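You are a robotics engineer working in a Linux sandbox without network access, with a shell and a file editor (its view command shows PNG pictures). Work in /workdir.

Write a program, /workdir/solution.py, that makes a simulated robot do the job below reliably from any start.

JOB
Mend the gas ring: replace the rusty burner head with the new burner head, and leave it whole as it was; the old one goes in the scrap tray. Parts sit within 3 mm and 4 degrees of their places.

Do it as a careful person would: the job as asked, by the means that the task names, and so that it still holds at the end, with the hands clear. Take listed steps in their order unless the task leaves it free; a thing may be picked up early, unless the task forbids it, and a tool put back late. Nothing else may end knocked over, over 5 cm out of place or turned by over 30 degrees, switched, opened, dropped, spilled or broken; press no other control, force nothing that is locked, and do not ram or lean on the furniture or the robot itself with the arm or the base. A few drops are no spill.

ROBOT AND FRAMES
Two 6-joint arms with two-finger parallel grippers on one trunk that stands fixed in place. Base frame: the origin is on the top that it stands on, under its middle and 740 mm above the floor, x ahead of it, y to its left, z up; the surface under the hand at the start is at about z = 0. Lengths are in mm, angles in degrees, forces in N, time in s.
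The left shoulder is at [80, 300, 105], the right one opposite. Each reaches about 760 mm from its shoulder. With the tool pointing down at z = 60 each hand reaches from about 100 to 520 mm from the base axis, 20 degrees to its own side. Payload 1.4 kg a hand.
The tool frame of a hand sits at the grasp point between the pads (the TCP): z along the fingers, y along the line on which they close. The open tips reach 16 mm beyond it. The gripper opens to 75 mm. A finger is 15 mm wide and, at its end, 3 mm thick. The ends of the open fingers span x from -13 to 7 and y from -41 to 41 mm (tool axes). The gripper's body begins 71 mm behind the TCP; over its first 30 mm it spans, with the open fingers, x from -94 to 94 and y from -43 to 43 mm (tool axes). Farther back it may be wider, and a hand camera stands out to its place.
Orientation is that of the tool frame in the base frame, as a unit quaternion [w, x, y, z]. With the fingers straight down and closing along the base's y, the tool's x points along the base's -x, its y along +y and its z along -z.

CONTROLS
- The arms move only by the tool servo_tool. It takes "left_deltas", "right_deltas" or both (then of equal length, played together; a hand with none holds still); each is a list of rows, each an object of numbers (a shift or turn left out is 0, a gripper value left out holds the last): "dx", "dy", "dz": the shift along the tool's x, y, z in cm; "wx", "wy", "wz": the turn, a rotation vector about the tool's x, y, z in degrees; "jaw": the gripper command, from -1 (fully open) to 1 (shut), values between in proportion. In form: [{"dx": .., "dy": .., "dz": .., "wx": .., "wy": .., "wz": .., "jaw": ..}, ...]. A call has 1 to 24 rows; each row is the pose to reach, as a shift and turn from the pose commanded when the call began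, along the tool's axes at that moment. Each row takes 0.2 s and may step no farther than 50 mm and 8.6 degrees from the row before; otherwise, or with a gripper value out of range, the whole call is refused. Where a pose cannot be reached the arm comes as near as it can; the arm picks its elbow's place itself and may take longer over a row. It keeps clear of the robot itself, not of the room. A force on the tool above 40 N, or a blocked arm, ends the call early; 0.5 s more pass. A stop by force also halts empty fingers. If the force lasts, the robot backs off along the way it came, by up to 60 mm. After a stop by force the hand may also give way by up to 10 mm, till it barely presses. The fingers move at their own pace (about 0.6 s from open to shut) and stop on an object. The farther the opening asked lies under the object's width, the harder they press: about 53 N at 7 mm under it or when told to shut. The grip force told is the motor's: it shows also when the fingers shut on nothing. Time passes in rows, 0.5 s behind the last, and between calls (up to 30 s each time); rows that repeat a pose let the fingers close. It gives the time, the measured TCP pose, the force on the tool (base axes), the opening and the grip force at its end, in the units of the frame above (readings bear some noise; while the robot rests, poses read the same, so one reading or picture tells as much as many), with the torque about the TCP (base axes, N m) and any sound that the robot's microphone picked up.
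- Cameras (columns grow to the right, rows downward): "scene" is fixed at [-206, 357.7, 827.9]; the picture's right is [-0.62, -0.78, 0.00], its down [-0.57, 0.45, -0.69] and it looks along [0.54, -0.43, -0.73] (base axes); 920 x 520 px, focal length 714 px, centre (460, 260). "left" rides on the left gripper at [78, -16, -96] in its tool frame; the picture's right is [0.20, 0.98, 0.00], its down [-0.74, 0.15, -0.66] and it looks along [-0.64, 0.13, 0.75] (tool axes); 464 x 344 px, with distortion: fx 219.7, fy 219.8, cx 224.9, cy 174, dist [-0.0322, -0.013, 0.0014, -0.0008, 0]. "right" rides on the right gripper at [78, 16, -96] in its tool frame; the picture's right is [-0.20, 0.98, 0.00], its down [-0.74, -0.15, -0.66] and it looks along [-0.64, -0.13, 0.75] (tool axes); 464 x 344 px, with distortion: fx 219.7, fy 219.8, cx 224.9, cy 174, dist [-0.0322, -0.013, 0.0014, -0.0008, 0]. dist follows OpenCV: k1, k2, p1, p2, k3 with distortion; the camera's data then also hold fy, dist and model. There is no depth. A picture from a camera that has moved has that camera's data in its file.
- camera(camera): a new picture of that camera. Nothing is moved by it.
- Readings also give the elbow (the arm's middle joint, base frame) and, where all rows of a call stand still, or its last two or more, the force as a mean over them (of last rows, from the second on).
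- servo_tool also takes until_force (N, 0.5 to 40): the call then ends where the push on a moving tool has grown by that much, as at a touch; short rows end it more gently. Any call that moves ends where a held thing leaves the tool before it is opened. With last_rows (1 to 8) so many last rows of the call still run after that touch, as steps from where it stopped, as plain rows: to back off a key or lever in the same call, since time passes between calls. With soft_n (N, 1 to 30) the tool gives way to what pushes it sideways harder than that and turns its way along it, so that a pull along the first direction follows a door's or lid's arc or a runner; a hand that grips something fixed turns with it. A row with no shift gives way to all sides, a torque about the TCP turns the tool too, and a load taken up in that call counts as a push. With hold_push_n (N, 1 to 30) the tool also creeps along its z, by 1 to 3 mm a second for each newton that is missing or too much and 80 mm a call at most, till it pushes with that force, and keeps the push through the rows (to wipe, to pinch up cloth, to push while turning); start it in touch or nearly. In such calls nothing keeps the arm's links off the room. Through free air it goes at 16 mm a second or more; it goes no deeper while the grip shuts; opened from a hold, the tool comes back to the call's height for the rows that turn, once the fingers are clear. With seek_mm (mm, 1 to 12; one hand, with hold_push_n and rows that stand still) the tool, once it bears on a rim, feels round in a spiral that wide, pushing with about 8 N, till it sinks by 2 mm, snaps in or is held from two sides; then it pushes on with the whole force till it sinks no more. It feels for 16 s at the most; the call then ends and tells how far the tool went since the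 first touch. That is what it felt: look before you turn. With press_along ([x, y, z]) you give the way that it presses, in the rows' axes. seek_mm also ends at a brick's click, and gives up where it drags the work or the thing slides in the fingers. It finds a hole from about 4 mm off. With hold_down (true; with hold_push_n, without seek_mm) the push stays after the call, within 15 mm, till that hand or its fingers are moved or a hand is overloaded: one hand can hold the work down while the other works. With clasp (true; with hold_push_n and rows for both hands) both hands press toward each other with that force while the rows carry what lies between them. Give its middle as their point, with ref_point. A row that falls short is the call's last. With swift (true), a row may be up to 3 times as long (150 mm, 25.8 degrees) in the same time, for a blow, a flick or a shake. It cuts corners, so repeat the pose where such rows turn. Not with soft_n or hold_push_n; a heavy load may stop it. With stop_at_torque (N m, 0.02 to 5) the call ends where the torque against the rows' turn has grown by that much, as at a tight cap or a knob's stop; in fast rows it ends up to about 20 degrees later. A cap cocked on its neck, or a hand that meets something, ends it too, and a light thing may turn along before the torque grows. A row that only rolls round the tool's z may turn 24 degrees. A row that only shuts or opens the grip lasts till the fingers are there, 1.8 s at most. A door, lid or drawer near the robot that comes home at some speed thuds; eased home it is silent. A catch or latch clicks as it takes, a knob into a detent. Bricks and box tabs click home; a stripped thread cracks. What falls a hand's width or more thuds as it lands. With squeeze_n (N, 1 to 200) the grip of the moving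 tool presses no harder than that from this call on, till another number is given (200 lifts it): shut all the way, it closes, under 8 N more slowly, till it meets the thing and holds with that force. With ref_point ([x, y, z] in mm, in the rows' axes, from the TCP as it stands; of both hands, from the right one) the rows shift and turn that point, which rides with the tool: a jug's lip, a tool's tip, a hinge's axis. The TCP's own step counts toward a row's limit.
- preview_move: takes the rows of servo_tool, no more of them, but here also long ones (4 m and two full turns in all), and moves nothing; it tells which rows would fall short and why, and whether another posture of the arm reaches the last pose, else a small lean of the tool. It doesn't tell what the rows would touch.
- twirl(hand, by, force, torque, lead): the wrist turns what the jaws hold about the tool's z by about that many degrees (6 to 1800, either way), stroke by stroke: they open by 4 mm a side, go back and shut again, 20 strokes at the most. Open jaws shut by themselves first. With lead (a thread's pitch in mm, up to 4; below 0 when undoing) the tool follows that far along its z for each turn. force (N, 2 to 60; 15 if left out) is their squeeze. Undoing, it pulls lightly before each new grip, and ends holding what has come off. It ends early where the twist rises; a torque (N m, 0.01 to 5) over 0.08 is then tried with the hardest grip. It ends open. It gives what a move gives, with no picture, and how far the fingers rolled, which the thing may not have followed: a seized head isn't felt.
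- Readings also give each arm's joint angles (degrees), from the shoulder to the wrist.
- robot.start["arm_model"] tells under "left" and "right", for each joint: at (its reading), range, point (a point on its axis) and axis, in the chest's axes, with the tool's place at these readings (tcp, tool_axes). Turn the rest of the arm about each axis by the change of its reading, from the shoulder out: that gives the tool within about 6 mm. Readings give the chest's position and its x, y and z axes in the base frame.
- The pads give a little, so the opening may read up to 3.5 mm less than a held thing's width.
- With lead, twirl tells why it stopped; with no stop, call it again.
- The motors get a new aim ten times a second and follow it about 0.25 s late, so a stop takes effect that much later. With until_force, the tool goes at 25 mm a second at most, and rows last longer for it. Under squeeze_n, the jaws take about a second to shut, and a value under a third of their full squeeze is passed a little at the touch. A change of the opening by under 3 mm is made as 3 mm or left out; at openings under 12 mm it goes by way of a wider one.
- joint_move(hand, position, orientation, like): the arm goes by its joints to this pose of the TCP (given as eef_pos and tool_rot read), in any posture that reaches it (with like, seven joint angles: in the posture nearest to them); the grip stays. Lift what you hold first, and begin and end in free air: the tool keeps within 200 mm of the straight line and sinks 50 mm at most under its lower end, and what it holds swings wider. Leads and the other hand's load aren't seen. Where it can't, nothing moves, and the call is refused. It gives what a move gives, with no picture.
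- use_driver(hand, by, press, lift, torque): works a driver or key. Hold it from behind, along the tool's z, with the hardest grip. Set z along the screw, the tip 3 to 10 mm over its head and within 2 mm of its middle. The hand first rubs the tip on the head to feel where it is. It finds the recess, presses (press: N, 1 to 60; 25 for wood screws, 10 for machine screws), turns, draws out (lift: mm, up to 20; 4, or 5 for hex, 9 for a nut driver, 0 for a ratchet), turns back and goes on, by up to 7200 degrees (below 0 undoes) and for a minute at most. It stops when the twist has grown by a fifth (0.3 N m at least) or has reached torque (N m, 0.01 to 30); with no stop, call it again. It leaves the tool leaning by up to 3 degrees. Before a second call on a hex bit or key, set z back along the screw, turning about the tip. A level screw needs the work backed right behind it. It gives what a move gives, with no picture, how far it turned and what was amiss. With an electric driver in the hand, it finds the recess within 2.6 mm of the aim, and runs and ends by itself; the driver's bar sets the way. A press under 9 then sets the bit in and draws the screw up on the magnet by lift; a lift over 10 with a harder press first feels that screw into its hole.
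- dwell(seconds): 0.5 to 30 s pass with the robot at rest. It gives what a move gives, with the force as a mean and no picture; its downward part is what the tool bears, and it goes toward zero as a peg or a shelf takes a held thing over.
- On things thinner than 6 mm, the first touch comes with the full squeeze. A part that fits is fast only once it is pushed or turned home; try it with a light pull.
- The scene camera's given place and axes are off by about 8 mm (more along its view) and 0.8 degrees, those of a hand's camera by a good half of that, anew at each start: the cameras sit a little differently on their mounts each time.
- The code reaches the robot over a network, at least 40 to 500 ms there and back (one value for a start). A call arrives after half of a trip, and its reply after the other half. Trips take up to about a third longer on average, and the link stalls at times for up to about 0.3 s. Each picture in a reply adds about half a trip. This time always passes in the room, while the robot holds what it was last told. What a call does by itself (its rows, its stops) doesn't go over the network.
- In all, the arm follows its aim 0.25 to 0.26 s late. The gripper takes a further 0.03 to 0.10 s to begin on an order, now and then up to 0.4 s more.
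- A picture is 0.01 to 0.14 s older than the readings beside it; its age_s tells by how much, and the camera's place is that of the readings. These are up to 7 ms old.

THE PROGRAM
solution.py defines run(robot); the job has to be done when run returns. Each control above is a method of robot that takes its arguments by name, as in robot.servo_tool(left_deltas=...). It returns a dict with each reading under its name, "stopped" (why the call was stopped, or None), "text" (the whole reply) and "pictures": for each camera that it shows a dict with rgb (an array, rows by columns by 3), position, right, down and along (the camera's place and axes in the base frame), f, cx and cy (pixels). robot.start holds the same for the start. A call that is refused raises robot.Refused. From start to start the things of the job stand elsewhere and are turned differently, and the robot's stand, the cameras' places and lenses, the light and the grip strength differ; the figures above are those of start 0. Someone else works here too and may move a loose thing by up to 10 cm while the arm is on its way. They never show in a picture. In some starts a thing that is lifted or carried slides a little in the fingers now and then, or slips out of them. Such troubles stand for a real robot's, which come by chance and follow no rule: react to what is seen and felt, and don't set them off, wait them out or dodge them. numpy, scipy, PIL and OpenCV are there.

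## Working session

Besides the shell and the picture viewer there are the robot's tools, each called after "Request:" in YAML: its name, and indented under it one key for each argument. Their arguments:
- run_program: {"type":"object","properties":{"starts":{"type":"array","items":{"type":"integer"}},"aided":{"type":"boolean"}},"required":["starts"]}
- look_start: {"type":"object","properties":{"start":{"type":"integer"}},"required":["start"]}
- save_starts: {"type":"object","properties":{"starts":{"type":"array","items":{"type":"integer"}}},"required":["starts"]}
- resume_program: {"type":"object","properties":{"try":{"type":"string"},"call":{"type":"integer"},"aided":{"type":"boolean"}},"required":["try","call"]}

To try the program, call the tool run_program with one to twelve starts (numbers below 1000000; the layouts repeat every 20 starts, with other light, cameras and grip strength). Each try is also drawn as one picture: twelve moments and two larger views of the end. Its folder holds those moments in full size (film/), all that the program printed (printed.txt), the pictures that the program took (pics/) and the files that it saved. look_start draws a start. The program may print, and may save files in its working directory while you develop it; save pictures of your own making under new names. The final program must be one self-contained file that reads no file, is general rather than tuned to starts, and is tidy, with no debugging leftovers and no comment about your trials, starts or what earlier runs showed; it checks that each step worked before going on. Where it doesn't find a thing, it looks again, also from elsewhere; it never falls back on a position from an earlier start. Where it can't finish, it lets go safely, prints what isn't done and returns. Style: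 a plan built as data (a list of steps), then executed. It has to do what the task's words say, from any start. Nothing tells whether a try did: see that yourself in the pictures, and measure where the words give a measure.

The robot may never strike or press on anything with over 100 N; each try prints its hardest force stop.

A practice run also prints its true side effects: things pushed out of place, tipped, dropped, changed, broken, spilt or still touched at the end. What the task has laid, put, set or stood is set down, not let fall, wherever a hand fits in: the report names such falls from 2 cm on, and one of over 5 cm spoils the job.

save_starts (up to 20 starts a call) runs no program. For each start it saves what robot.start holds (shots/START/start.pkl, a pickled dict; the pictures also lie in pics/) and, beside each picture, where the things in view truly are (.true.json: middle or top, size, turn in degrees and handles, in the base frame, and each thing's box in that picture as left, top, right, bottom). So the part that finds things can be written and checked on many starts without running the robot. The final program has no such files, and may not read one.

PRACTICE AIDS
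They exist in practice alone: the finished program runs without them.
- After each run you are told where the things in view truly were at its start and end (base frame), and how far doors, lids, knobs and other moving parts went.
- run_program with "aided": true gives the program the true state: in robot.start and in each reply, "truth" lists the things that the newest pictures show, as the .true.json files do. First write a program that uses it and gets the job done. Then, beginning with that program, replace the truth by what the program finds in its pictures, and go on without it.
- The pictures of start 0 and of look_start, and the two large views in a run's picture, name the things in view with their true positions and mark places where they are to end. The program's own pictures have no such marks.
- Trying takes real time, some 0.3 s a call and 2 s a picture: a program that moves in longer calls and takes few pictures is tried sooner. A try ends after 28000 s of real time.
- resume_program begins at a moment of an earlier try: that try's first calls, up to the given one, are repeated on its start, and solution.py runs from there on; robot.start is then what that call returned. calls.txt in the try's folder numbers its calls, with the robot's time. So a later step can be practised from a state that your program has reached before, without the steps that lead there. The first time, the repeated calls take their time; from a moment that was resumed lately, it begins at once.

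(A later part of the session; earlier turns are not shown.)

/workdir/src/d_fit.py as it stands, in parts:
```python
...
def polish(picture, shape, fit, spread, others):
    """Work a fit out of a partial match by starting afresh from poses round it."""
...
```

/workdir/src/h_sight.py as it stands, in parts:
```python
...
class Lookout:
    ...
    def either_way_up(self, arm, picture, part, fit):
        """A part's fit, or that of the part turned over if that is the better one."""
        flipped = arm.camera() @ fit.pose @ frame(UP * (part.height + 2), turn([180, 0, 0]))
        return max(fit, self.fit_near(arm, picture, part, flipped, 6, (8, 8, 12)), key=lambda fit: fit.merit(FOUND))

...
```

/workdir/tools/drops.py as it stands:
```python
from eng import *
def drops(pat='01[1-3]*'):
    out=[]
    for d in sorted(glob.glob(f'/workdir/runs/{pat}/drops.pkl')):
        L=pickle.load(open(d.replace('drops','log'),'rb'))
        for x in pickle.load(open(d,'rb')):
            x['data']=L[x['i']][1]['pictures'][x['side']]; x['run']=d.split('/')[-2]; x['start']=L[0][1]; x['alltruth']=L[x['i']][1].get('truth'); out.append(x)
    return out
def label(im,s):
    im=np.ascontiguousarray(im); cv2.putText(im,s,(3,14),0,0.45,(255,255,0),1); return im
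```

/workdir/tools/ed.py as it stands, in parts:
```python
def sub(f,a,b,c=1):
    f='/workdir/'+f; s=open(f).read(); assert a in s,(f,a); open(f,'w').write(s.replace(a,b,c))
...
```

```bash
cd /workdir; cat src/g_plan.py src/h_sight.py
```

```text
# ---------------------------------------------------------------- choosing arms, grips and places

LEANS = (0, 8, 16, 24)
YAWS = np.arange(-80, 81, 20)
SPINS = list(range(0, 360, 10))
# How a fallen part may be laid: its tilt as it is let go and as it comes to rest, and the cost of what is left to do.
SETTINGS = ((0, 0, 0), (15, 0, 3), (90, 90, 16), (100, 90, 19), (180, 180, 50))


@dataclass
class Leg:
    """One carry by one arm."""
    cost: float
    arm: Arm = None
    grip: np.ndarray = None      # the tool's pose in the part's frame
    place: Thing = None          # where the part goes; None for the table
    target: np.ndarray = None


def cheapest(legs):
    return min(legs, key=lambda leg: leg.cost, default=Leg(np.inf))


class Planner:
    def __init__(self, bench, arms):
        self.bench, self.arms = bench, arms

    def turn_for(self, arm, part, grip, pose, place, turns=None, reluctance=0):
        """Turn a grip about the axis of a pose so that the hand has room and reach; returns (cost, turn).

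        It is turned by one of these turns, else freely.
        """
        hand = hand_points(part.opening)
        angles = np.array(turns or [*(YAWS - arm.askew(pose @ grip)), *[0] * bool(reluctance)])
        spins = turn(np.outer(angles, UP)).transpose(0, 2, 1)
        points, leans = apply(pose, apply(grip, hand) @ spins), grip[:3, 2] @ spins @ pose[2, :3]
        over_table = np.all(points[..., 2] > 0.13 * (17 - hand[:, 2]).clip(0, 100), 1) & (leans < -toward(61)[0])
        if not over_table.any():
            return np.inf, frame()
        angles, clearance = angles[over_table], self.bench.clearance(points[over_table], [part, *self.bench.members(place)])
        angles, clearance = angles[clearance > 1], clearance[clearance > 1]
        askew = np.abs([arm.askew(pose @ upright(0, angle) @ grip) for angle in angles])
        costs = (25 - clearance).clip(0) / 6 + (6 - clearance).clip(0) + askew / 60 + reluctance * (angles != 0)
        best = np.inf, 0
        for cost, angle in sorted(zip(costs[askew < 120], angles[askew < 120]))[:5]:
            turned = pose @ upright(0, angle)
            if cost < best[0] and (strain := arm.strain(turned @ grip)) < np.inf:
                points = np.vstack([apply(turned @ grip, hand), apply(turned, part.hull)])
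                raised = shifted(turned @ grip, UP * max(35, self.bench.lift(points, [part])))
                best = min(best, (cost + max(strain, arm.strain(arm.within_reach(raised) if part.fallen else raised)), angle))
        return best[0], upright(0, best[1])

    def grips(self, part):
        """The grips for a part as it is, each as (cost, grip, turns that it may be given)."""
        if part.fallen:
            depths = ((0, part.tips.fallen, 0), (0, part.tips.seated + 3, 3),
                      (180, part.tips.upside_down, 0), (180, part.tips.upside_down - 4, 3))
            return [(cost + (lean / 40) ** 2, part.grip(site, side + lean, tips), part.turns or SPINS)
                    for site in part.sites for side, tips, cost in depths for lean in range(-50, 61, 10)]
        grips = [(part.grip(site, lean, part.tips.seated), part.turns) for site in part.sites for lean in LEANS]
        grips += [(part.taken, [0])] * (part.taken is not None)
        return [(((173 - tilt_of(grip)) / part.leeway) ** 2, grip, turns) for grip, turns in grips]

    def takes(self, arm, part, pose, place):
        """The ways in which an arm can take a part from a pose, as legs that lead nowhere yet."""
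        legs = []
        for strain, grip, turns in self.grips(part):
            cost, turned = self.turn_for(arm, part, grip, pose, place, turns)
            legs.append(Leg(cost + strain, arm, turned @ grip))
        return sorted((leg for leg in legs if leg.cost < np.inf), key=lambda leg: leg.cost)

    def lead(self, takes, part, place, pose):
        """The best of these takes for setting the part down at a pose; on the gas ring, rather turned as it was."""
        turns, reluctance = SPINS if part.fallen else None, 0
        if place is self.bench.stove:
            turns, reluctance = part.turns, 6 if part.period else 2 * (part.taken is not None)
        best = Leg(np.inf)
        for take in takes:
            if take.cost < best.cost:
                cost, turned = self.turn_for(take.arm, part, take.grip, pose, place, turns, reluctance)
                best = cheapest([best, Leg(take.cost + cost, take.arm, take.grip, place, pose @ turned)])
        return best

    def lay(self, takes, part, spot):
        """The best leg that leaves a fallen part at a spot: upright, or so that the next leg can turn it further."""
        best, bearing = Leg(np.inf), takes[0].arm.bearing(spot[:3, 3])
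        for tilt, resting, rest in SETTINGS:
            for side in (90, -90) if tilt % 180 else (0,):    # across the arm's way, the hand can lean either way
                if takes[0].cost + rest < best.cost:
                    let_go, at_rest = (spot @ upright(0, bearing + side) @ part.lying(turn([0, angle, 0]))
                                       for angle in (tilt, resting))
                    leg = self.lead(takes, part, None, let_go)
                    leg.cost += rest + (self.sequel(part, at_rest) if resting and leg.cost + rest < best.cost else 0)
                    best = cheapest([best, leg])
        return best

    def sequel(self, part, pose):
        """The cost of taking a part from a pose with a hand that leans far enough to turn it by a quarter."""
        leans, tips = ((140, 220), part.tips.upside_down) if tilt_of(pose) > 135 else ((-50, 50), part.tips.fallen)
        return min(16, *(self.turn_for(arm, part, part.grip(site, lean, tips), pose, None, part.turns or SPINS)[0]
                         for arm in self.arms for site in part.sites for lean in leans))

    def spots(self, part, users):
        """Free places on the table for these arms, the best first, each with its cost."""
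        points = grid(np.arange(100, 560, 12), np.arange(-SIDE, SIDE, 12))
        room = self.bench.room(points, [part]) - part.radius
        cost = np.where(room > 18, (50 + 60 * part.fallen - room).clip(0) / 16, np.inf)
        cost += np.linalg.norm(points - part.pose[:3, 3], axis=1) / 250 + (np.abs(points[:, 1]) + 110 - SIDE).clip(0) / 30
        for arm in self.arms:
            reach = np.linalg.norm(points - arm.base, axis=1)
            if arm in users:
                cost += np.where((reach > 215) & (reach < 530), ((reach - 320) / 130) ** 2, np.inf)
            else:
                cost += (600 - reach).clip(0) / (280 if part.fallen else 70)
        while cost.min() < np.inf:
            best = cost.argmin()
            yield cost[best], frame(points[best])
            cost[np.linalg.norm(points - points[best], axis=1) < 30 + 15 * part.fallen] = np.inf

    def to_table(self, takes, part, place=None):
        """A leg to a free place; with a place to go on to, one where the other arm can take over."""
        best = Leg(np.inf)
        if not takes:
            return best
        users = [arm for arm in self.arms if place or arm is takes[0].arm]
        for cost, spot in islice(self.spots(part, users), 30):
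            if cost + takes[0].cost + 1 > best.cost:
                break
            leg = self.lay(takes, part, spot) if part.fallen else self.lead(takes, part, None, spot)
            for arm in users:
                if arm is not takes[0].arm and leg.cost + cost < best.cost:
                    cost += self.lead(self.takes(arm, part, spot, None), part, place, self.bench.target(part, place)).cost
            leg.cost += cost
            best = cheapest([best, leg])
        return best

    def best_leg(self, part, place, takes):
        """The carry that starts a part on its way to a place (None: the table), given each arm's takes."""
        leg, place = Leg(np.inf), None if part.fallen else place
        if place:
            leg = cheapest(self.lead(ways, part, place, self.bench.target(part, place)) for ways in takes)
        if leg.cost > 5:
            leg = cheapest([leg] + [self.to_table(ways, part, place) for ways in takes])
        if leg.cost == np.inf and place:
            leg = cheapest(self.to_table(ways, part) for ways in takes)
        if leg.cost == np.inf:
            raise Failure(f"no hand has the room and reach to move the {part.name}")
        return leg

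    def all_takes(self, part, arms):
        return [self.takes(arm, part, part.pose, self.bench.stove if part in self.bench.stack else None) for arm in arms]

    def next_leg(self, part, place, arms):
        return self.best_leg(part, place, self.all_takes(part, arms))

    def onward(self, arm, place):
        """The carry for what an arm holds, as it holds it."""
        return self.best_leg(arm.load, place, [[Leg(0.0, arm, inverse(arm.held))]])

    def blocker(self, part):
        """The neighbour that has to make room first, if no hand can get at a part."""
        bench = self.bench
        if part in bench.stack or any(self.all_takes(part, self.arms)):
            return None
        gaps = {other: bench.distances([other], apply(part.pose, part.hull))[0].min() for other in bench.parts
                if other is not part and other not in bench.stack[:-1] and not bench.is_at(other, bench.tray)}
        return min((other for other in gaps if gaps[other] < 45), key=gaps.get, default=None)


# ---------------------------------------------------------------- getting about and seeing

class Lookout:
    """The robot as it moves over the bench and looks at what is there."""

    def __init__(self, robot):
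        self.robot, self.readings = robot, dict(robot.start)
        self.arms = [Arm(robot, side, self.readings) for side in ("left", "right")]
        self.bench = Bench([arm.base for arm in self.arms])

    # -- getting about

    def bulk(self, arm):
        """Points round the hand and its load, in the tool's frame."""
        points = hand_points(arm.read("finger_gap"))
        return np.vstack([points, apply(arm.held, arm.load.hull)]) if arm.load else points

    def passable(self, arm, pose):
        """A pose, moved off the arm's own foot and raised till the hand is over everything."""
        bulk = self.bulk(arm)
        nearest = np.linalg.norm((apply(pose, bulk) - arm.base)[:, :2], axis=1).min()
        pose = shifted(pose, toward(arm.bearing(pose[:3, 3])) * max(0, FOOT + 12 - nearest))
        return shifted(pose, UP * self.bench.lift(apply(pose, bulk), [arm.load]))

    def go(self, arm, goal):
        """Take the hand over everything to a pose, or to as near above it as is safe."""
        start = arm.pose()
        first, last = (wrap(hand_angles(pose) - [arm.bearing(pose[:3, 3]), 0, 0]) for pose in (start, goal))
        inner = min(240, apart(start[:3, 3], arm.base), apart(goal[:3, 3], arm.base))
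        path = []
        for share in np.linspace(0, 1, int(max(apart(start[:3, 3], goal[:3, 3]) / 18, np.linalg.norm(last - first) / 5)) + 2):
            point = start[:3, 3] + share * (goal[:3, 3] - start[:3, 3])
            bearing = arm.bearing(point)
            point += toward(bearing) * max(0, inner - apart(point, arm.base))
            path.append(self.passable(arm, frame([*point[:2], 0], hand_down(*first + share * (last - first) + [bearing, 0, 0]))))
        heights = np.array([pose[2, 3] for pose in path])
        heights = np.maximum(heights, np.maximum(np.r_[heights[1:], 0], np.r_[0, heights[:-1]]))
        heights[-1] = max(heights[-1], goal[2, 3])
        heights[0] = max(heights[0], min(start[2, 3], heights.max()))
        heights = np.minimum(np.maximum.accumulate(heights), np.maximum.accumulate(heights[::-1])[::-1])
        steps = np.arange(len(path))
        heights = (heights - 14 * np.abs(steps[:, None] - steps)).max(1)
        path = [arm.within_reach(frame([*pose[:2, 3], height], pose[:3, :3])) for pose, height in zip(path, heights)]
        for _ in range(3):
            if arm.pose()[2, 3] < path[0][2, 3] - 5:
                arm.move(path[0], pace=12)
        arm.move(*path[1:])
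        if np.abs(nudge_of(inverse(arm.pose()) @ path[-1]) / [30, 30, 30, 12, 12, 12]).max() > 1:
            raise Failure(f"the {arm.side} hand did not get where it was to go")

    def rest(self, arm, angle=20, reach=250):
        """Take a hand up and out of the way."""
        bearing = angle * np.sign(arm.base[1])
        goal = frame(arm.base + reach * toward(bearing) + 185 * UP, hand_down(bearing, 16))
        if apart(arm.pose()[:3, 3], goal[:3, 3]) > 30:
            self.go(arm, goal)

    def make_way(self, arm):
        for other in self.arms:
            if other is not arm:
                self.rest(other)

    def view(self, thing, points, height, arm=None, unlike=None):
        """Bring an open hand to where its camera has a free view of points on a thing; returns that arm.

        unlike: the place of a camera whose view of them it is to differ from.
        """
        centre, options = points.mean(0), []
        arm = arm or min(self.arms, key=lambda arm: apart(arm.base, centre))
        self.make_way(arm)
        if arm.read("finger_gap") < 65:
            arm.jaws(75)
        for askew, (lean, beyond, cost) in product((0, 45, -45, 85, -85), ((12, -25, 0), (0, 10, 0.6), (0, 45, 1.2))):
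            yaw = arm.bearing(centre) + askew
            point = centre + beyond * toward(yaw) + height * UP
            point -= toward(arm.bearing(point)) * max(0, apart(point, arm.base) - 480)
            goal = arm.within_reach(self.passable(arm, frame(point, hand_down(yaw, lean))))
            cost += abs(askew) / 70 + np.linalg.norm(goal[:3, 3] - point) / 50 + 20 * (arm.strain(goal) == np.inf)
            cost += 20 * (self.bench.clearance(apply(goal, self.bulk(arm)), []) < -2) + max(0, 150 - apart(point, (0, 0))) / 10
            if unlike is not None:
                cost += max(0, 5 - 8 * np.linalg.norm(unit(unlike - centre) - unit((goal @ arm.mount)[:3, 3] - centre)))
            options.append((cost - 8 * self.in_sight(arm, goal, thing, points).mean(), goal))
        for _, goal in sorted(options, key=lambda option: option[0])[:4]:
            with suppress(Failure):
                self.go(arm, goal)
                return arm
        raise Failure(f"the {arm.side} hand got to no view of the {thing.name}")

    # -- seeing

    def in_the_way(self, arm, skip, pose=None):
        """What may hide things from a hand's camera, as (shape, pose) in its frame."""
        pose = arm.pose() if pose is None else pose
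        eye = inverse(pose @ arm.mount)
        others = [(thing.shape, eye @ thing.pose) for thing in self.bench.standing([arm.load, *skip])
                  if self.bench.distances([thing], pose[None, :3, 3])[0].min() < 200 and not thing.lost]
        if arm.load and arm.load not in skip:
            others.append((arm.load.shape, inverse(arm.mount) @ arm.held))
        return others + [arm.hand_in_view()]

    def in_sight(self, arm, pose, thing, points):
        """Which points on a thing a hand's camera would see well with the hand at this pose."""
        points = apply(inverse(pose @ arm.mount), points)
        seen = (points[:, 2] > 20) & (np.linalg.norm(points, axis=1) < 380) & arm.lens.contains(arm.lens.project(points), 8)
        seen[seen] = ~hidden_by(self.in_the_way(arm, self.bench.members(thing), pose), points[seen])
        return seen

    def get_bearings(self):
        """Find how the cameras sit on the hands, and where the things stand."""
        for arm in self.arms:
            picture = arm.lens
            for posture in ((20, 250), (-25, 260), (45, 300), None):
                if arm.calibrate(picture):
                    break
                if not posture:
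                    raise Failure(f"the {arm.side} camera does not show the fingers")
                self.rest(arm, *posture)
                picture = arm.snap()
        self.survey([thing for thing in self.bench.things.values() if thing not in self.bench.stack])
        stove = self.bench.stove
        self.look_at(self.view(stove, stove.pose[:3, 3] + circle(40, 12, 100), 65), stove)

    def survey(self, things):
        """Find standing things anywhere on the table, with the arms in one posture after another."""
        scores = dict.fromkeys(things, 0.3)
        for posture in (None, (20, 250), (-25, 260), (-50, 230), (0, 330)):
            for arm in self.arms if posture else ():
                self.rest(arm, *posture)
            for arm in (None, *self.arms) if posture else (None,):
                picture = arm.snap() if arm else Picture(self.robot.camera(camera="scene")["pictures"]["scene"])
                for thing in things:
                    if scores[thing] < SURE:
                        scores[thing] = self.find_anywhere(thing, picture, arm, scores[thing])
                if min(scores.values()) >= SURE:
                    return
        for thing in things:
            if scores[thing] <= 0.3:
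                raise Failure(f"the {thing.name} was not found")

    def find_anywhere(self, thing, picture, arm, to_beat):
        """Look for a standing thing all over the table; returns the best score that it has had."""
        camera, shape, board = arm.camera() if arm else picture.told, self.bench.shape_of(thing), thing is self.bench.leaflet
        others = [(other.shape, inverse(camera) @ other.pose) for other in self.bench.standing(self.bench.members(thing))]
        places = grid(np.arange(400, 701, 120) if board else np.arange(110, 601, 120), np.arange(-480, 481, 120))
        fit = seek(picture, camera, shape, thing.period, places, 60, [10, 10, 4, 1.5, 1.5, 6 if thing.period else 0.01],
                   others + [arm.hand_in_view()] if arm else others, np.arange(-114, -65, 6) if board else None)
        if fit.score <= to_beat or fit.count < max(45, len(shape.edges) / 16):
            return to_beat
        pose = camera @ fit.pose
        self.bench.note(thing, upright([*pose[:2, 3], 0], heading(pose[:3, 0])), 45)
        return fit.score

    def fit_near(self, arm, picture, thing, pose, reach, spread):
        """The fit of a thing that should have about this pose; spread is (aside, up, tilt)."""
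        aside, up, tilt = spread
        return hunt(picture, self.bench.shape_of(thing), [inverse(arm.camera()) @ pose], reach,
                    [aside, aside, up, tilt, tilt, 4 if thing.period else 0.01], self.in_the_way(arm, self.bench.members(thing)))

    def recognise(self, arm, picture, thing):
        """Look for a thing round its last place, and correct the arm by it."""
        camera, spread = arm.camera(), (8, 8, 6) if thing.fallen else (10, 6, 2.5)
        fits = [self.fit_near(arm, picture, thing, thing.pose, 16, spread)]
        if not fits[0].holds(camera, CLEAR):
            steps = np.diag([0, 0, 8, 4, 4, 0])[2:5]
            fits += [self.fit_near(arm, picture, thing, thing.pose @ nudge(step), 26, spread) for step in (*steps, *-steps)]
        if not thing.fallen and (thing.doubt or not any(fit.holds(camera, CLEAR) for fit in fits)):
            span = np.arange(-100, 101, 50)
            fits.append(seek(picture, camera, self.bench.shape_of(thing), thing.period, thing.pose[:3, 3] + grid(span, span), 26,
                             [10, 10, 6, 2.5, 2.5, 5 if thing.period else 0.01], self.in_the_way(arm, self.bench.members(thing))))
        fit = max(fits, key=lambda fit: fit.merit(FOUND))
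        if fit.holds(camera):
            self.bench.note(thing, arm.learn(fit, *self.bench.footing(thing, camera, fit.pose)))
        return fit.holds(camera)

    def measure_load(self, arm, picture):
        """See how the part sits in the fingers now."""
        part = arm.load
        if not arm.has_load():
            raise Failure(f"the {part.name} has left the fingers")
        unmoved = refine(picture, part.shape, inverse(arm.mount) @ arm.held, [0.01] * 6, self.in_the_way(arm, [part]), (1.5,))
        fit = self.fit_near(arm, picture, part, arm.pose() @ arm.held, 9, (3, 2, min(part.radius / 12, 4)))
        if fit.score > max(FOUND, unmoved.score + 0.1):
            arm.held = arm.mount @ fit.pose

    def look_at(self, arm, thing):
        """Find a thing from where the hand is, else from farther off; returns how far it was off."""
        before, doubt, start = thing.pose, thing.doubt, arm.pose()
        ahead, aside = toward(arm.bearing(start[:3, 3])), toward(arm.bearing(start[:3, 3]) + 90)
        shifts = [] if thing in self.bench.parts else [50 * UP - 30 * ahead, *(70 * UP - 90 * ahead + 60 * aside * side for side in (1, -1))]
        for shift in (None, *shifts):
            if shift is not None:
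                self.go(arm, shifted(start, shift))
            picture = arm.snap()
            if arm.load:
                self.measure_load(arm, picture)
            if self.recognise(arm, picture, thing):
                shift = thing.pose[:3, 3] - before[:3, 3]
                if doubt > 30 and thing is self.bench.stove:
                    self.bench.shift_doubtful(shift)
                return float(np.linalg.norm(shift))
        if thing in self.bench.parts:
            self.bench.lose(thing, thing.pose)
        else:
            self.survey([thing])
        raise Failure(f"the {thing.name} was not where it had been")

    def is_bare(self, arm, picture, point, radius):
        """Whether the table shows no edges round a point."""
        span = np.arange(-radius, radius + 1, 2.0)
        points = grid(span, span)
        points = apply(inverse(arm.camera()), points[np.linalg.norm(points, axis=1) < radius] + [*point[:2], 0])
        pixels = np.round(picture.project(points)).astype(int)
        covered = cv2.dilate((picture.cover(self.in_the_way(arm, [])).min(0) < 400).astype(np.uint8), np.ones((17, 17), np.uint8))
        column, row = pixels[picture.contains(pixels)].T
        slopes = np.linalg.norm(picture.slopes(2)[row, column], axis=2)[covered[row, column] == 0]
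        return np.sum((slopes > [0.17, 0.16, 0.06, 0.06, 0.06]).any(1)) < 12

    # -- finding what has fallen

    def either_way_up(self, arm, picture, part, fit):
        """A part's fit, or that of the part turned over if that is the better one."""
        flipped = arm.camera() @ fit.pose @ frame(UP * (part.height + 2), turn([180, 0, 0]))
        return max(fit, self.fit_near(arm, picture, part, flipped, 6, (8, 8, 12)), key=lambda fit: fit.merit(FOUND))

    def spot(self, arm, picture, part, places, fits=()):
        """The fit of a part that lies anyhow with its middle near one of these places, or as in these fits; or None."""
        camera, others, coloured = arm.camera(), self.in_the_way(arm, [part]), picture.coloured(part.colour)
        light, dark = picture.cover(others)
        weights = coloured * np.select([dark < light, light < np.inf], [0.3, 0.6], 1)    # known things count less
        lying, fits = [part.lying(rotation) for rotation in part.attitudes()], list(fits)
        reach, spread = 8 + part.radius / 3, [8, 8, 8, 12, 12, 6 if part.period else 0.01]
        for place in places[patches(picture, weights, apply(inverse(camera), places), part.radius, 7)]:
            sight, floor = place - camera[:3, 3], place[2] - part.height / 2
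            middles = [place + sight * (floor + part.middle(pose)[2] - place[2]) / min(sight[2], -20) for pose in lying]
            poses = [inverse(camera) @ shifted(pose, [*middle[:2], floor]) for pose, middle in zip(lying, middles)]
            fit = hunt(picture, part.shape, poses, reach, spread, others, 12)
            fits.append(self.either_way_up(arm, picture, part, fit))
        for rank, fit in enumerate(sorted(fits, key=Fit.merit, reverse=True)):
            fit = polish(picture, part.shape, fit, spread, others) if rank < 2 else fit
            pose = camera @ fit.pose
            if (fit.score > FOUND and fit.count >= 40 and fit.score + fill(picture, part.shape, fit.pose, others, coloured) > 1.3
                    and self.bench.may_rest(part, part.middle(pose)[None], apply(pose, part.hull)[:, 2].min())[0]):
                return fit
        return None

    def search(self, part):
        """Look for a lost part, first where it is likeliest; what seems to be it is looked at again from close by."""
        places = self.bench.resting_places(part)
        chance = (np.linalg.norm((places - part.pose[:3, 3])[:, :2], axis=1) + 60) ** -3
        chance[np.min([np.linalg.norm(places - arm.base, axis=1) for arm in self.arms], 0) > 620] = 0
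        for height in (110, 110, 70, 140) * 6:
            likeliest = places[chance.argmax()]
            arm = self.view(part, likeliest + circle(part.radius, 12), height)
            seen = self.in_sight(arm, arm.pose(), part, places)
            fit = self.spot(arm, arm.snap(), part, places[seen])
            if fit and self.confirm(part, arm.camera(), fit, places):
                return
            chance[seen | (np.linalg.norm(places - likeliest, axis=1) < 40)] *= 0.02
        raise Failure(f"the {part.name} was not found")

    def confirm(self, part, camera, fit, places):
        """Whether a part is where a camera seemed to see it; it is noted once two views agree on how it lies."""
        for _ in range(4):
            pose, stove = camera @ fit.pose, self.bench.stove
            middle = part.middle(pose)
            arm = self.view(part, apply(pose, part.hull), 25 + part.radius, unlike=camera[:3, 3])
            picture = arm.snap()
            if apart(middle, stove.pose[:3, 3]) < 170:
                self.recognise(arm, picture, stove)
            camera, same = arm.camera(), self.fit_near(arm, picture, part, pose, 16, (10, 10, 3))
            fit = self.spot(arm, picture, part, places[np.linalg.norm((places - middle)[:, :2], axis=1) < 45], [same])
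            guesses = [same] if fit else []
            if apart(middle, stove.pose[:3, 3]) < 25:
                guesses.insert(0, self.fit_near(arm, picture, part, self.bench.target(part, stove), 8, (4, 2, 2)))
            for guess in guesses:
                if guess.holds(camera) and not (fit and 0.88 * fit.merit() > guess.merit()):
                    self.bench.judge(part, camera, guess.pose)
                    return True
            if not fit:
                break
        return False
```

```bash
cd /workdir; cat src/i_job.py; cat exp/dbg.py; cat tools/spot.py; cat tools/ed.py
```

```text
# ---------------------------------------------------------------- handling the parts

class Job(Lookout):
    def __init__(self, robot):
        super().__init__(robot)
        self.planner = Planner(self.bench, self.arms)

    @staticmethod
    def backed_off(part, tool, beyond):
        """A gripping pose, drawn back till the fingertips are that far clear of the part."""
        if part.fallen:
            return tool @ frame(-UP * (20 + beyond))
        return shifted(tool, UP * (part.height - part.tips.seated + beyond))

    def line_up(self, part, place):
        """Bring open fingers just over a part; returns the arm and the grip."""
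        leg = self.planner.next_leg(part, place, self.arms)
        arm, seen_as = leg.arm, self.bench.stove if part in self.bench.stack else part

        def shows(pose):
            return seen_as is not part or self.in_sight(arm, pose, part, apply(part.pose, part.hull)).mean() > 0.55

        self.make_way(arm)
        arm.jaws(max(part.opening, 50))
        above = self.passable(arm, self.backed_off(part, part.pose @ leg.grip, 30))
        if shows(above):
            self.go(arm, above)
        else:
            self.view(part, apply(part.pose, part.hull), 25 + part.radius, arm)
        self.look_at(arm, seen_as)
        grip = self.planner.next_leg(part, place, [arm]).grip
        arm.jaws(part.opening)
        for _ in range(4):
            hover = self.backed_off(part, part.pose @ grip, 8)
            miss = nudge_of(inverse(arm.pose()) @ hover)
            if apart(hover[:3, 3], arm.pose()[:3, 3]) > 12 or np.linalg.norm(miss[3:]) > 15:
                self.go(arm, hover)
            arm.settle(hover, 1.5)
            if (not shows(hover) or self.look_at(arm, seen_as) < 4) and apart(hover[:3, 3], arm.pose()[:3, 3]) < 6:
                return arm, grip
        raise Failure(f"the fingers could not be lined up with the {part.name}")

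    def pick(self, part, place):
        """Take a part on its way to a place; returns the arm that has it."""
        arm, grip = self.line_up(part, place)
        part.taken = None if part.fallen else grip
        if self.bench.is_at(part, None):
            grip = shifted(grip, UP * (part.tips.standing - part.tips.seated))
        goal = part.pose @ grip
        self.bench.unseat(part)
        arm.load, arm.held = part, inverse(grip)
        arm.move(goal, pace=4)
        if arm.settle(goal, 1.6, 3) > 4.5 or abs(arm.jaws(0) - part.width) > 4:
            self.let_go(arm, lost=True)
            raise Failure(f"the fingers did not shut on the {part.name}")
        if part.fallen:
            arm.move(shifted(arm.pose(), self.way_out(part)), pace=4)
        arm.move(shifted(arm.pose(), UP * (part.entry + 10)), pace=6)
        self.measure_load(arm, arm.snap())
        return arm

    def way_out(self, part):
        """The shift that takes a fallen part from under the parts on the gas ring."""
        outward = (part.middle(part.pose) - self.bench.stove.pose[:3, 3]) * [1, 1, 0]
        points = apply(inverse(self.bench.stove.pose), apply(part.pose, part.hull))
        under = points[points[:, 2] < 85] if self.bench.stack and np.linalg.norm(outward) > 35 else points[:0]
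        return unit(outward) * (42 - np.linalg.norm(under[:, :2], axis=1)).max(initial=0) + UP

    @staticmethod
    def holding(arm, pose, height):
        """The hand's pose that has its load that high above a pose."""
        return shifted(pose @ inverse(arm.held), UP * height)

    def target_on(self, arm, place):
        """The pose for a hand's load on a thing that was found moved."""
        leg = self.planner.onward(arm, place)
        if leg.place is not place:
            raise Failure(f"the {arm.side} hand does not reach the {place.name} where it is now")
        return leg.target

    def aim_at_table(self, arm, target):
        """Bring the load just above its place, if that is bare; returns the pose at which it will stand there."""
        part, middle = arm.load, arm.load.middle(target)
        self.go(arm, self.holding(arm, target, 35))
        picture = arm.snap()
        self.measure_load(arm, picture)
        if not self.is_bare(arm, picture, middle, part.radius + 10):
            self.bench.bar(frame(middle), part.radius)
            raise Failure(f"the place for the {part.name} is not bare")
        arm.settle(self.holding(arm, target, 14), 2)
        return target

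    def aim_at_tray(self, arm, target):
        """The same for the tray, which is first seen from where the load hides least of it."""
        tray = self.bench.tray

        def showing(pose):
            seen = inverse(pose @ arm.mount) @ tray.pose
            return len(visible_edges(arm.lens, tray.shape, seen, self.in_the_way(arm, [tray], pose))) - 3 * arm.strain(pose)

        self.go(arm, max((arm.within_reach(self.passable(arm, self.holding(arm, target, height) @ frame([back, aside, 0])))
                          for height, back, aside in product((50, 90), (0, 35, 70), (0, -50, 50))), key=showing))
        self.look_at(arm, tray)
        target = self.target_on(arm, tray)
        self.go(arm, self.holding(arm, target, 35))
        arm.settle(self.holding(arm, target, 14), 2)
        return target

    def aim_at_stove(self, arm, target):
        """The same for the gas ring, over which the load is steered by sight."""
        part, stove, rise = arm.load, self.bench.stove, arm.load.entry + 8
        self.go(arm, self.holding(arm, target, 35))
        for play in 1.2 + 0.3 * np.arange(6):
            on_stove = inverse(stove.pose) @ target
            target = self.target_on(arm, stove) if self.look_at(arm, stove) > 25 else stove.pose @ on_stove
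            miss = nudge_of(inverse(shifted(target, UP * rise)) @ arm.pose() @ arm.held)
            if np.abs(miss / [play, play, 4, 2.5, 2.5, 1.5 if part.period else 10]).max() < 1:
                return target
            if np.hypot(*miss[:2]) > 12 or abs(miss[5]) > 15:
                self.go(arm, self.holding(arm, target, rise))
            arm.settle(self.holding(arm, target, rise))
        raise Failure(f"the {part.name} could not be lined up with the {stove.name}")

    def lower(self, arm, target):
        """Ease the part down till it stands, and take the push off; returns how far above its target it is."""
        start = arm.pose()
        goal = self.holding(arm, target, -1)
        arm.move(goal, pace=4)
        asked = start[2, 3] - goal[2, 3]
        for _ in range(4):
            before, asked = arm.pose(), asked + 2
            arm.move(shifted(before, -2 * UP), pace=4)
            if before[2, 3] - arm.pose()[2, 3] < 0.7:
                break
        above = (arm.pose() @ arm.held)[2, 3] - target[2, 3]
        arm.move(shifted(arm.pose(), UP * (asked - start[2, 3] + arm.pose()[2, 3] - 1)), pace=4)
        return above

    def let_go(self, arm, lost=False):
        """Open the fingers, only a little at first so that they catch on nothing, and draw back."""
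        part, arm.load = arm.load, None
        if lost:
            self.bench.lose(part, arm.pose() @ arm.held)
        else:
            arm.jaws(arm.read("finger_gap") + 6)
            arm.settle(arm.pose() @ frame(-8 * UP), 3)
        arm.jaws(part.opening)
        arm.move(self.backed_off(part, arm.pose(), 15), pace=8)

    def put(self, leg):
        arm, part = leg.arm, leg.arm.load
        aim = {None: self.aim_at_table, self.bench.tray: self.aim_at_tray, self.bench.stove: self.aim_at_stove}[leg.place]
        target = aim(arm, leg.target)
        above = self.lower(arm, target)
        if above > (min(part.entry - 2, 8) if leg.place is self.bench.stove else 10):
            arm.move(shifted(arm.pose(), UP * (part.entry + 8)), pace=6)
            if leg.place is None:
                self.bench.bar(frame(part.middle(target)), part.radius)
            raise Failure(f"the {part.name} did not go down to its place")
        if not arm.has_load():
            raise Failure(f"the {part.name} has left the fingers")
        part.pose = shifted(target, UP * above)
        self.let_go(arm)
        self.check(arm, part, leg.place)

    def check(self, arm, part, place):
        """See that a part is as it was put, and on the gas ring that the others still are."""
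        arm.jaws(70)
        bench, picture, expected = self.bench, arm.snap(), {part: part.pose}
        if place is bench.stove:
            self.recognise(arm, picture, place)
            expected = {other: bench.target(other, place) for other in [*bench.stack, part]}
            bench.note(part, expected[part])
        for other, pose in expected.items():
            fit = self.fit_near(arm, picture, other, pose, 8, (4, 2, 6 if other.fallen and tilt_of(pose) > 45 else 2.5))
            if other is part and fit.score > FOUND and (place or self.either_way_up(arm, picture, part, fit) is fit):
                bench.judge(part, arm.camera(), fit.pose)
            elif other is part or fit.count > 60 and fit.score < 0.3:
                bench.lose(other, pose)
        if place is bench.tray:
            self.look_at(arm, place)

    def carry(self, part, place):
        """Move a part one leg of its way to a thing or (None) to a free place on the table."""
        self.put(self.planner.onward(self.pick(part, place), place))

    def recover(self):
        """Set down what is still held, and find what is lost."""
        for arm in self.arms:
            if arm.has_load():
                self.put(self.planner.onward(arm, None))
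            elif arm.load:
                self.let_go(arm, lost=True)
        for part in self.bench.parts:
            if part.lost:
                self.search(part)

    def withdraw(self, arm):
        """Take a hand away; what it still holds is set down right where it is."""
        if arm.has_load():
            pose = arm.pose() @ arm.held
            points = apply(pose, arm.load.hull)
            self.lower(arm, shifted(pose, UP * (self.bench.floor(points, 3, [arm.load]) - points[:, 2]).max()))
        if arm.load:
            self.let_go(arm, lost=True)
        self.rest(arm)


# ---------------------------------------------------------------- the plan

WHOLE = ("new burner head", "flame ring", "burner cap", "pan support")    # the mended gas ring, from below
SCRAP = "rusty burner head"
PATIENCE = 10                                                             # tries for one and the same step or trouble

Step = namedtuple("Step", "part place")    # a place of None is a free one on the table


def make_plan(job):
    """The steps that are left, as the parts now stand."""
    bench = job.bench
    whole, scrap = [bench.things[name] for name in WHOLE], bench.things[SCRAP]
    right = len(list(takewhile(lambda pair: pair[0] is pair[1], zip(whole, bench.stack))))
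    scrapped = bench.is_at(scrap, bench.tray)
    fallen = [part for part in bench.parts if part.fallen and not (part is scrap and scrapped)]
    steps = ([Step(part, None) for part in sorted(fallen, key=lambda part: -part.middle(part.pose)[2])]
             + [Step(part, None) for part in reversed(bench.stack[right:]) if part is not scrap]
             + [Step(scrap, bench.tray)] * (not scrapped)
             + [Step(part, bench.stove) for part in whole[right:]])
    blocker = steps and job.planner.blocker(steps[0].part)
    return [Step(blocker, None), *steps] if blocker else steps


def execute(job):
    """Work off the plan, which is brought up to date after each carry; returns the steps that are left."""
    plan, tries = None, Counter()
    while max(tries.values(), default=0) < PATIENCE:
        try:
            if plan is None:
                job.get_bearings()
            job.recover()
            plan = make_plan(job)
            if not plan:
                break
            tries[plan[0]] += 1
            job.carry(*plan[0])
        except Failure as trouble:
            print(f"Trouble: {trouble}.")
            tries[str(trouble)] += 2
    return plan


def run(robot):
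    job = Job(robot)
    left = execute(job)
    for arm in job.arms:
        try:
            job.withdraw(arm)
        except Failure as trouble:
            print(f"Not done: the {arm.side} hand may not be clear, as {trouble}.")
    if left is None:
        print("Not done: the whole job, as its things were not found.")
    for part, place in left or ():
        print(f"Not done: the {part.name} is still to go to the {place.name if place else 'table'}.")


import pickle, traceback, time as _time
np.set_printoptions(precision=1,suppress=True,linewidth=220)
INJECT=[0,0,()]; RNG=[None]
LOG=[]; OUT=open('log.txt','w'); REC=[None]
def say(*a): print(f'[{REC[0].n} t{REC[0].clock:.0f}]',*a,file=OUT,flush=True)
class Rec:
    def __init__(s,r): s.r=r; s.start=r.start; s.Refused=r.Refused; s.truth=r.start.get('truth'); s.n=RESUME[0]['n'] if RESUME[0] else 0; s.clock=0; LOG.extend([('start',dict(r.start))]+[('x',{})]*s.n)
    def __getattr__(s,k):
        def f(**kw):
            cut=None
            for a in JOB[0].arms if JOB[0] and k=='servo_tool' and INJECT[1] else ():
                rows=kw.get(a.side+'_deltas')
                if rows and a.has_load() and 'jaw' not in rows[0] and (not INJECT[2] or a.load.name in INJECT[2]) and not a.load.fallen:
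                    hit=np.flatnonzero(RNG[0].random(len(rows))<INJECT[0])
                    if len(hit) and len(rows)>4: cut=a; kw={a.side+'_deltas':rows[:hit[0]+1]}
            if cut:
                s.r.servo_tool(**kw); s.r.servo_tool(**{cut.side+'_deltas':[{'jaw':float(1-(cut.load.width+14)/37.6)}]*2}); s.n+=2; LOG.extend([('x',{})]*2)
                kw={cut.side+'_deltas':[{'jaw':1.0}]*2}
            rep=getattr(s.r,k)(**kw); s.n+=1
            if cut: INJECT[1]-=1; rep=dict(rep); rep['stopped']='INJECTED drop'; print('injected',cut.load.name,(cut.pose()@cut.held)[:3,3].round())
            s.truth0=0; s.truth=rep.get('truth',s.truth); s.clock=rep.get('clock',s.clock)
            extra=[x for x in rep if 'reach' in x or 'sound' in x or 'heard' in x]
            if rep.get('stopped') or extra: say('  !!',k,rep.get('stopped'),{x:rep[x] for x in extra})
            LOG.append((k,{**rep,'_args':kw})); return rep
        return f
def _truth(name):
    t=[t for t in (REC[0].truth or []) if t['name']==name and 'centre' in t]
    return f"truth {t[0]['centre']} yaw {t[0]['yaw']} tilt {t[0]['tilt']} z {t[0]['foot_top_z']}" if t else ''
def _fmt(x):
    if isinstance(x,(Thing,)): return x.name
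    if isinstance(x,Arm): return x.side
    if isinstance(x,(Picture,)) or isinstance(x,np.ndarray) and x.ndim==2 and x.shape!=(4,4): return ''
    if isinstance(x,tuple): return ','.join(map(_fmt,x))
    if isinstance(x,Leg): return f'Leg({x.cost:.1f} {x.arm.side} lean {180-tilt_of(x.grip):.0f} -> {x.place.name if x.place else x.target[:2,3]} tilt {tilt_of(x.target):.0f})'
    if isinstance(x,Fit): return f'Fit({x.score:.2f} n{x.count} w{np.linalg.eigvalsh(x.weight[:2,:2])[0]:.0f})'
    if isinstance(x,np.ndarray) and x.shape==(4,4): return f'{x[:3,3]} yaw{heading(x[:3,0]):.1f} tilt{tilt_of(x):.1f}'
    if isinstance(x,(float,np.floating)): return f'{x:.2f}'
    if isinstance(x,list): return ','.join(map(_fmt,x))
    return str(x)
def _wrap(cls,name,after=None):
    if not hasattr(cls,name): return
    fn=getattr(cls,name)
    def g(self,*a,**k):
        CTX.append(name)
        try: r=fn(self,*a,**k)
        except Failure as e:
            if not getattr(e,'said',0): e.said=1; say('FAILURE in',name,e)
            raise
        finally: CTX.pop()
        if name!='fit_near' or CTX[-1] in('check','confirm'): say(name,*map(_fmt,a[:1] if name in('judge','confirm') else a),'=>',_fmt(r),after(self,*a) if after else '')
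        return r
    setattr(cls,name,g)
LAST=[None]; _hunt=hunt
def hunt(picture,shape,poses,reach,spread,others=(),keep=3):
    f=_hunt(picture,shape,poses,reach,spread,others,keep); LAST[0]=f
    if REC[0]: FITS.append((len(LOG)-1,_name(shape),f.pose,f.score,f.count,[(_name(o),p) for o,p in others],poses[0],spread,next((c for c in CTX[::-1] if c!='fit_near'),'')))
    return f
FITS=[]; CTX=[]; JOB=[None]
def _name(shape):
    for t in JOB[0].bench.things.values():
        if t.shape is shape: return t.name
    if len(shape.lathes)>=2: return ('stove',[(p.name) for p in JOB[0].bench.stack])
    return 'hand' if not len(shape.edges) else 'fingers'
_ji=Job.__init__
def _init(s,r): JOB[0]=s; _ji(s,r)
Job.__init__=_init
def _st(a): return f"at {a.pose()[:3,3]} F{a.read('force')} gap {a.read('finger_gap')}"
_wrap(Job,'find_anywhere',lambda s,t,*a:_fmt(t.pose) if t.pose is not None else '')
_wrap(Job,'recognise',lambda s,a,p,t:f'{_fmt(LAST[0])} {_fmt(t.pose)} resid {nudge_of(inverse(t.pose)@a.camera()@LAST[0].pose)} {_truth(t.name if t is not s.bench.stove else "gas ring")}')
_wrap(Job,'measure_load',lambda s,a,p:f'{_fmt(LAST[0])} {_fmt(a.pose()@a.held)} held {nudge_of(a.held)[:3]} gap {a.read("finger_gap")} {_truth(a.load.name)}')
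_wrap(Job,'lower',lambda s,a,t:_st(a)); _wrap(Job,'go',lambda s,a,g:_st(a)); _wrap(Job,'is_bare'); _wrap(Job,'pick'); _wrap(Job,'put'); _wrap(Job,'carry')
_wrap(Planner,'next_leg'); _wrap(Planner,'onward'); _wrap(Arm,'calibrate',lambda s,p:_fmt(LAST[0])); _wrap(Arm,'jaws',lambda s,g:_st(s)); _wrap(Arm,'settle')
for _n in ('check','search','confirm','let_go','spot','fit_near','line_up'): _wrap(Job,_n)
_wrap(Bench,'judge',lambda s,p,c,x:f"{'FALLEN' if p.fallen else 'seated' if p in s.stack else 'standing'} {nudge_of(inverse(s.target(p,s.stove))@c@x) if p in s.stack else p.middle(p.pose)} tilt {tilt_of(c@x):.0f} {_truth(p.name)}"); _wrap(Bench,'lose')
import copy
_mp=make_plan; RESUME=[None]
def snapshot(job):
    return dict(arms=[dict(error=a.error,doubt=a.doubt,mount=a.mount) for a in job.arms],stack=[p.name for p in job.bench.stack],
        things={n:{k:getattr(t,k) for k in('pose','doubt','fallen','lost','taken') if hasattr(t,k)} for n,t in job.bench.things.items()})
def restore(job,S):
    for a,d in zip(job.arms,S['arms']): a.__dict__.update(d)
    for n,d in S['things'].items(): job.bench.things[n].__dict__.update(d)
    job.bench.stack=[job.bench.things[n] for n in S['stack']]
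SNAPS={}
def make_plan(job):
    SNAPS[REC[0].n]=copy.deepcopy(snapshot(job)); pickle.dump(SNAPS,open('snaps.pkl','wb')); p=_mp(job); say('plan',_fmt([tuple(x) for x in p[:2]]),len(p)); return p
_gb=Job.get_bearings
Job.get_bearings=lambda s: restore(s,RESUME[0]['snap']) if RESUME[0] else _gb(s)
_run=run
def run(robot):
    if RESUME[0]:
        class _R:
            start={**RESUME[0]['start'],**robot.start,'arm_model':RESUME[0]['start']['arm_model'],'pictures':RESUME[0]['start']['pictures']}
            def __getattr__(s,k): return getattr(_robot,k)
        _robot,robot=robot,_R()
    REC[0]=Rec(robot); RNG[0]=np.random.default_rng(int(abs(robot.start['left_eef_pos'][0]*1000+robot.start['right_eef_pos'][2]*10)))
    try: _run(REC[0])
    except Exception:
        say(traceback.format_exc()); print(traceback.format_exc()[-400:])
    finally: pickle.dump(LOG,open('log.pkl','wb')); pickle.dump(FITS,open('fits.pkl','wb'))
from drops import *
import time
from multiprocessing import Pool
cv2.setNumThreads(1)
np.set_printoptions(precision=1,suppress=True,linewidth=200)
class R: pass
def job_for(x):
    r=R(); r.start=x['start']; j=Job(r); b=j.bench
    arm=j.arms[x['side']=='right']; arm.mount=x['mount']; P=x['camera']@inverse(x['mount']); arm.pose=lambda e=None:P; j.readings[x['side']+'_finger_gap']=x['gap']
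    b.stack=[b.things[n] for n in x['stack']]
    for n,p in x['poses'].items(): b.things[n].pose=p
    part=b.things[x['part']]; part.pose=x['lost']; b.lose(part,x['lost'])
    for t in b.parts:
        if t is not part and t.pose is not None and t not in b.stack and t.pose[2,3]>3: t.pose=None
    return j,arm,part
D=drops()
def one(i):
    x=D[i]; j,arm,part=job_for(x); p=Picture(x['data']); t0=time.time(); t=x['truth']
    places=j.bench.resting_places(part)
    if x['tag']=='far' or not t: places=places[j.in_sight(arm,arm.pose(),part,places)]
    else: places=places[np.linalg.norm((places-t['centre'])[:,:2],axis=1)<45]
    fit=j.spot(arm,p,part,places); s=f"{i} {x['run'][-2:]} {x['part'][:12]:12s} {x['tag']:4s} true tilt {t and t['tilt']}: "
    if fit:
        W=arm.camera()@fit.pose; oth=j.in_the_way(arm,[part])
        s+=f"sc {fit.score:.2f} n{fit.count} fill {fill(p,part.shape,fit.pose,oth,p.coloured(part.colour)):.2f} tilt {tilt_of(W):.0f} low {apply(W,part.hull)[:,2].min():.0f} err {part.middle(W)-t['centre'] if t else part.middle(W)}"
    im=draw(p,[(part.shape,fit.pose,oth)] if fit else [],1)
    return s+f' {time.time()-t0:.0f}s',label(im,f"{i} {x['part']}")
if __name__=='__main__':
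    idx=eval(sys.argv[1]) if len(sys.argv)>1 else range(len(D)); ims=[]
    for s,im in Pool(2).imap(one,idx): print(s,flush=True); ims.append(im)
    sheet(ims[:16],4)
def sub(f,a,b,c=1):
    f='/workdir/'+f; s=open(f).read(); assert a in s,(f,a); open(f,'w').write(s.replace(a,b,c))
def between(f,a,b,new):
    """replace from the start of a up to the start of b (None: end)"""
    f='/workdir/'+f; s=open(f).read(); i=s.index(a); j=len(s) if b is None else s.index(b,i+1); open(f,'w').write(s[:i]+new+s[j:])
```

```bash
cd /workdir; mkdir -p old/v6; cp src/*.py old/v6/; cd tools; export OMP_NUM_THREADS=1 OPENBLAS_NUM_THREADS=1
python - <<'E'
from ed import *
sub('src/h_sight.py','''            fit = polish(picture, part.shape, fit, spread, others) if rank < 2 else fit
''','''            if rank < 2:
                fit = self.either_way_up(arm, picture, part, polish(picture, part.shape, fit, spread, others))
''')
E
timeout 560 python spot.py > /tmp/spot_all.txt; cat /tmp/spot_all.txt | cut -c1-150
```

```text
0 21 burner cap   far  true tilt 180: sc 0.94 n126 fill 0.98 tilt 179 low 1 err [-4.8 -7.9  0.9] 6s
1 21 burner cap   near true tilt 180: sc 0.92 n126 fill 0.99 tilt 179 low 2 err [-5.3 -8.4  1.8] 6s
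2 21 burner cap   side true tilt 180: sc 0.81 n126 fill 1.00 tilt 179 low 2 err [-4.5 -7.5  2. ] 6s
3 21 flame ring   far  true tilt None: sc 0.73 n227 fill 0.90 tilt 180 low -2 err [ 342.5 -185.6    5.4] 7s
4 21 rusty burner far  true tilt None: sc 0.78 n213 fill 0.87 tilt 5 low 60 err [203.5  65.5  78.8] 7s
5 21 new burner h far  true tilt None:  6s
6 22 burner cap   far  true tilt 21:  7s
7 22 burner cap   near true tilt 21: sc 0.86 n58 fill 0.90 tilt 20 low 89 err [12.3  3.8 -0.6] 6s
8 22 burner cap   side true tilt 21: sc 0.74 n64 fill 0.91 tilt 21 low 90 err [13.2  4.8 -0.1] 7s
9 23 burner cap   far  true tilt 180:  6s
10 23 burner cap   near true tilt 180:  6s
11 23 burner cap   side true tilt 180:  7s
12 23 flame ring   far  true tilt 33: sc 0.68 n185 fill 0.91 tilt 30 low 61 err [ 6.   0.2 -2.6] 7s
13 23 flame ring   near true tilt 33: sc 0.70 n181 fill 0.87 tilt 32 low 62 err [ 4.4 -0.3 -0.7] 7s
14 23 flame ring   side true tilt 33: sc 0.67 n191 fill 0.86 tilt 33 low 62 err [ 4.5 -0.6 -0.3] 8s
15 23 rusty burner far  true tilt 4:  6s
16 23 rusty burner near true tilt 4:  6s
17 23 rusty burner side true tilt 4:  6s
18 23 new burner h far  true tilt None: sc 0.84 n185 fill 0.98 tilt 179 low -3 err [ 367.5 -158.1   14.3] 7s
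19 25 burner cap   far  true tilt 180: sc 0.75 n108 fill 0.98 tilt 178 low 60 err [20.5  4.5 -1.6] 6s
20 25 burner cap   near true tilt 180: sc 0.71 n105 fill 0.99 tilt 179 low 60 err [21.1  3.5 -1.6] 7s
21 25 burner cap   side true tilt 180: sc 0.81 n129 fill 0.98 tilt 179 low 60 err [18.9  1.  -1.9] 7s
22 25 flame ring   far  true tilt None: sc 0.79 n229 fill 0.91 tilt 179 low -3 err [470.2  27.2   5.7] 7s
23 25 rusty burner far  true tilt None: sc 0.76 n225 fill 0.93 tilt 4 low 3 err [214.4 -51.4  21. ] 6s
24 25 new burner h far  true tilt None: sc 0.82 n191 fill 0.91 tilt 1 low -0 err [ 64.9 112.7  16.7] 6s
25 26 pan support  far  true tilt 26: sc 0.94 n307 fill 0.91 tilt 26 low 0 err [-4.6  3.6  0.9] 12s
26 26 pan support  near true tilt 26: sc 0.93 n309 fill 0.92 tilt 26 low -0 err [-4.7  3.5  0.7] 9s
27 26 pan support  side true tilt 24: sc 0.87 n252 fill 0.91 tilt 25 low -0 err [-5.7  2.6  0.1] 9s
28 26 burner cap   far  true tilt 0: sc 0.66 n61 fill 0.75 tilt 161 low 60 err [-60.   35.9  62.1] 6s
29 26 burner cap   near true tilt 0: sc 0.87 n98 fill 0.99 tilt 1 low -0 err [-3.6  1.8  0.2] 7s
30 26 burner cap   side true tilt 0: sc 0.85 n98 fill 0.99 tilt 1 low 2 err [-3.9  1.4  1.9] 6s
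31 26 flame ring   far  true tilt 6: sc 0.89 n179 fill 0.94 tilt 6 low 66 err [-5.3  0.5 -0.4] 7s
32 26 flame ring   near true tilt 6: sc 0.85 n178 fill 0.95 tilt 6 low 67 err [-5.9  0.8  0.4] 7s
33 26 flame ring   side true tilt 6: sc 0.82 n168 fill 0.91 tilt 6 low 67 err [-6.4  0.   0.8] 7s
34 26 rusty burner far  true tilt 13: sc 0.78 n223 fill 0.87 tilt 12 low 63 err [-4.   3.9  0.4] 9s
35 26 rusty burner near true tilt 13: sc 0.75 n212 fill 0.86 tilt 13 low 63 err [-3.9  4.   0.5] 9s
36 26 rusty burner side true tilt 13: sc 0.81 n202 fill 0.89 tilt 13 low 63 err [-4.9  2.9  1.1] 9s
37 26 new burner h far  true tilt 65: sc 0.68 n201 fill 0.93 tilt 64 low 1 err [ 1.5 -0.8  0.2] 6s
38 26 new burner h near true tilt 65: sc 0.63 n202 fill 0.92 tilt 65 low 1 err [ 1.1 -0.4  0.4] 6s
39 26 new burner h side true tilt 65: sc 0.67 n200 fill 0.99 tilt 65 low 1 err [1.9 0.5 0.7] 6s
40 27 burner cap   far  true tilt 2: sc 0.85 n74 fill 1.00 tilt 2 low 62 err [1.8 1.4 0.1] 6s
41 27 burner cap   near true tilt 2: sc 0.81 n74 fill 1.00 tilt 2 low 63 err [0.7 1.9 1.2] 6s
42 27 burner cap   side true tilt 2: sc 0.68 n62 fill 0.89 tilt 179 low 64 err [-0.7 -2.7  2. ] 5s
43 27 flame ring   far  true tilt 67: sc 0.67 n98 fill 0.71 tilt 39 low 7 err [ 3.3 -0.3 -0.7] 5s
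44 27 flame ring   near true tilt 67: sc 0.79 n91 fill 0.88 tilt 67 low -1 err [ 1.2  0.9 -0.7] 5s
45 27 flame ring   side true tilt 67: sc 0.75 n110 fill 0.89 tilt 66 low 0 err [0.9 1.1 0.6] 5s
46 27 rusty burner far  true tilt 12: sc 0.80 n220 fill 0.87 tilt 12 low 60 err [0.2 2.1 0.8] 6s
47 27 rusty burner near true tilt 12: sc 0.81 n202 fill 0.87 tilt 12 low 61 err [-0.2  1.7  1.4] 7s
48 27 rusty burner side true tilt 12: sc 0.78 n199 fill 0.93 tilt 12 low 62 err [-0.2  1.6  2.2] 7s
49 27 new burner h far  true tilt 0: sc 0.85 n159 fill 1.00 tilt 0 low 0 err [-0.3  8.1 -0.2] 7s
50 27 new burner h near true tilt 0: sc 0.80 n202 fill 0.93 tilt 0 low 1 err [-2.5  3.8  0.2] 7s
51 27 new burner h side true tilt 0: sc 0.81 n207 fill 0.94 tilt 0 low 1 err [-2.7  4.8  0.3] 6s
```

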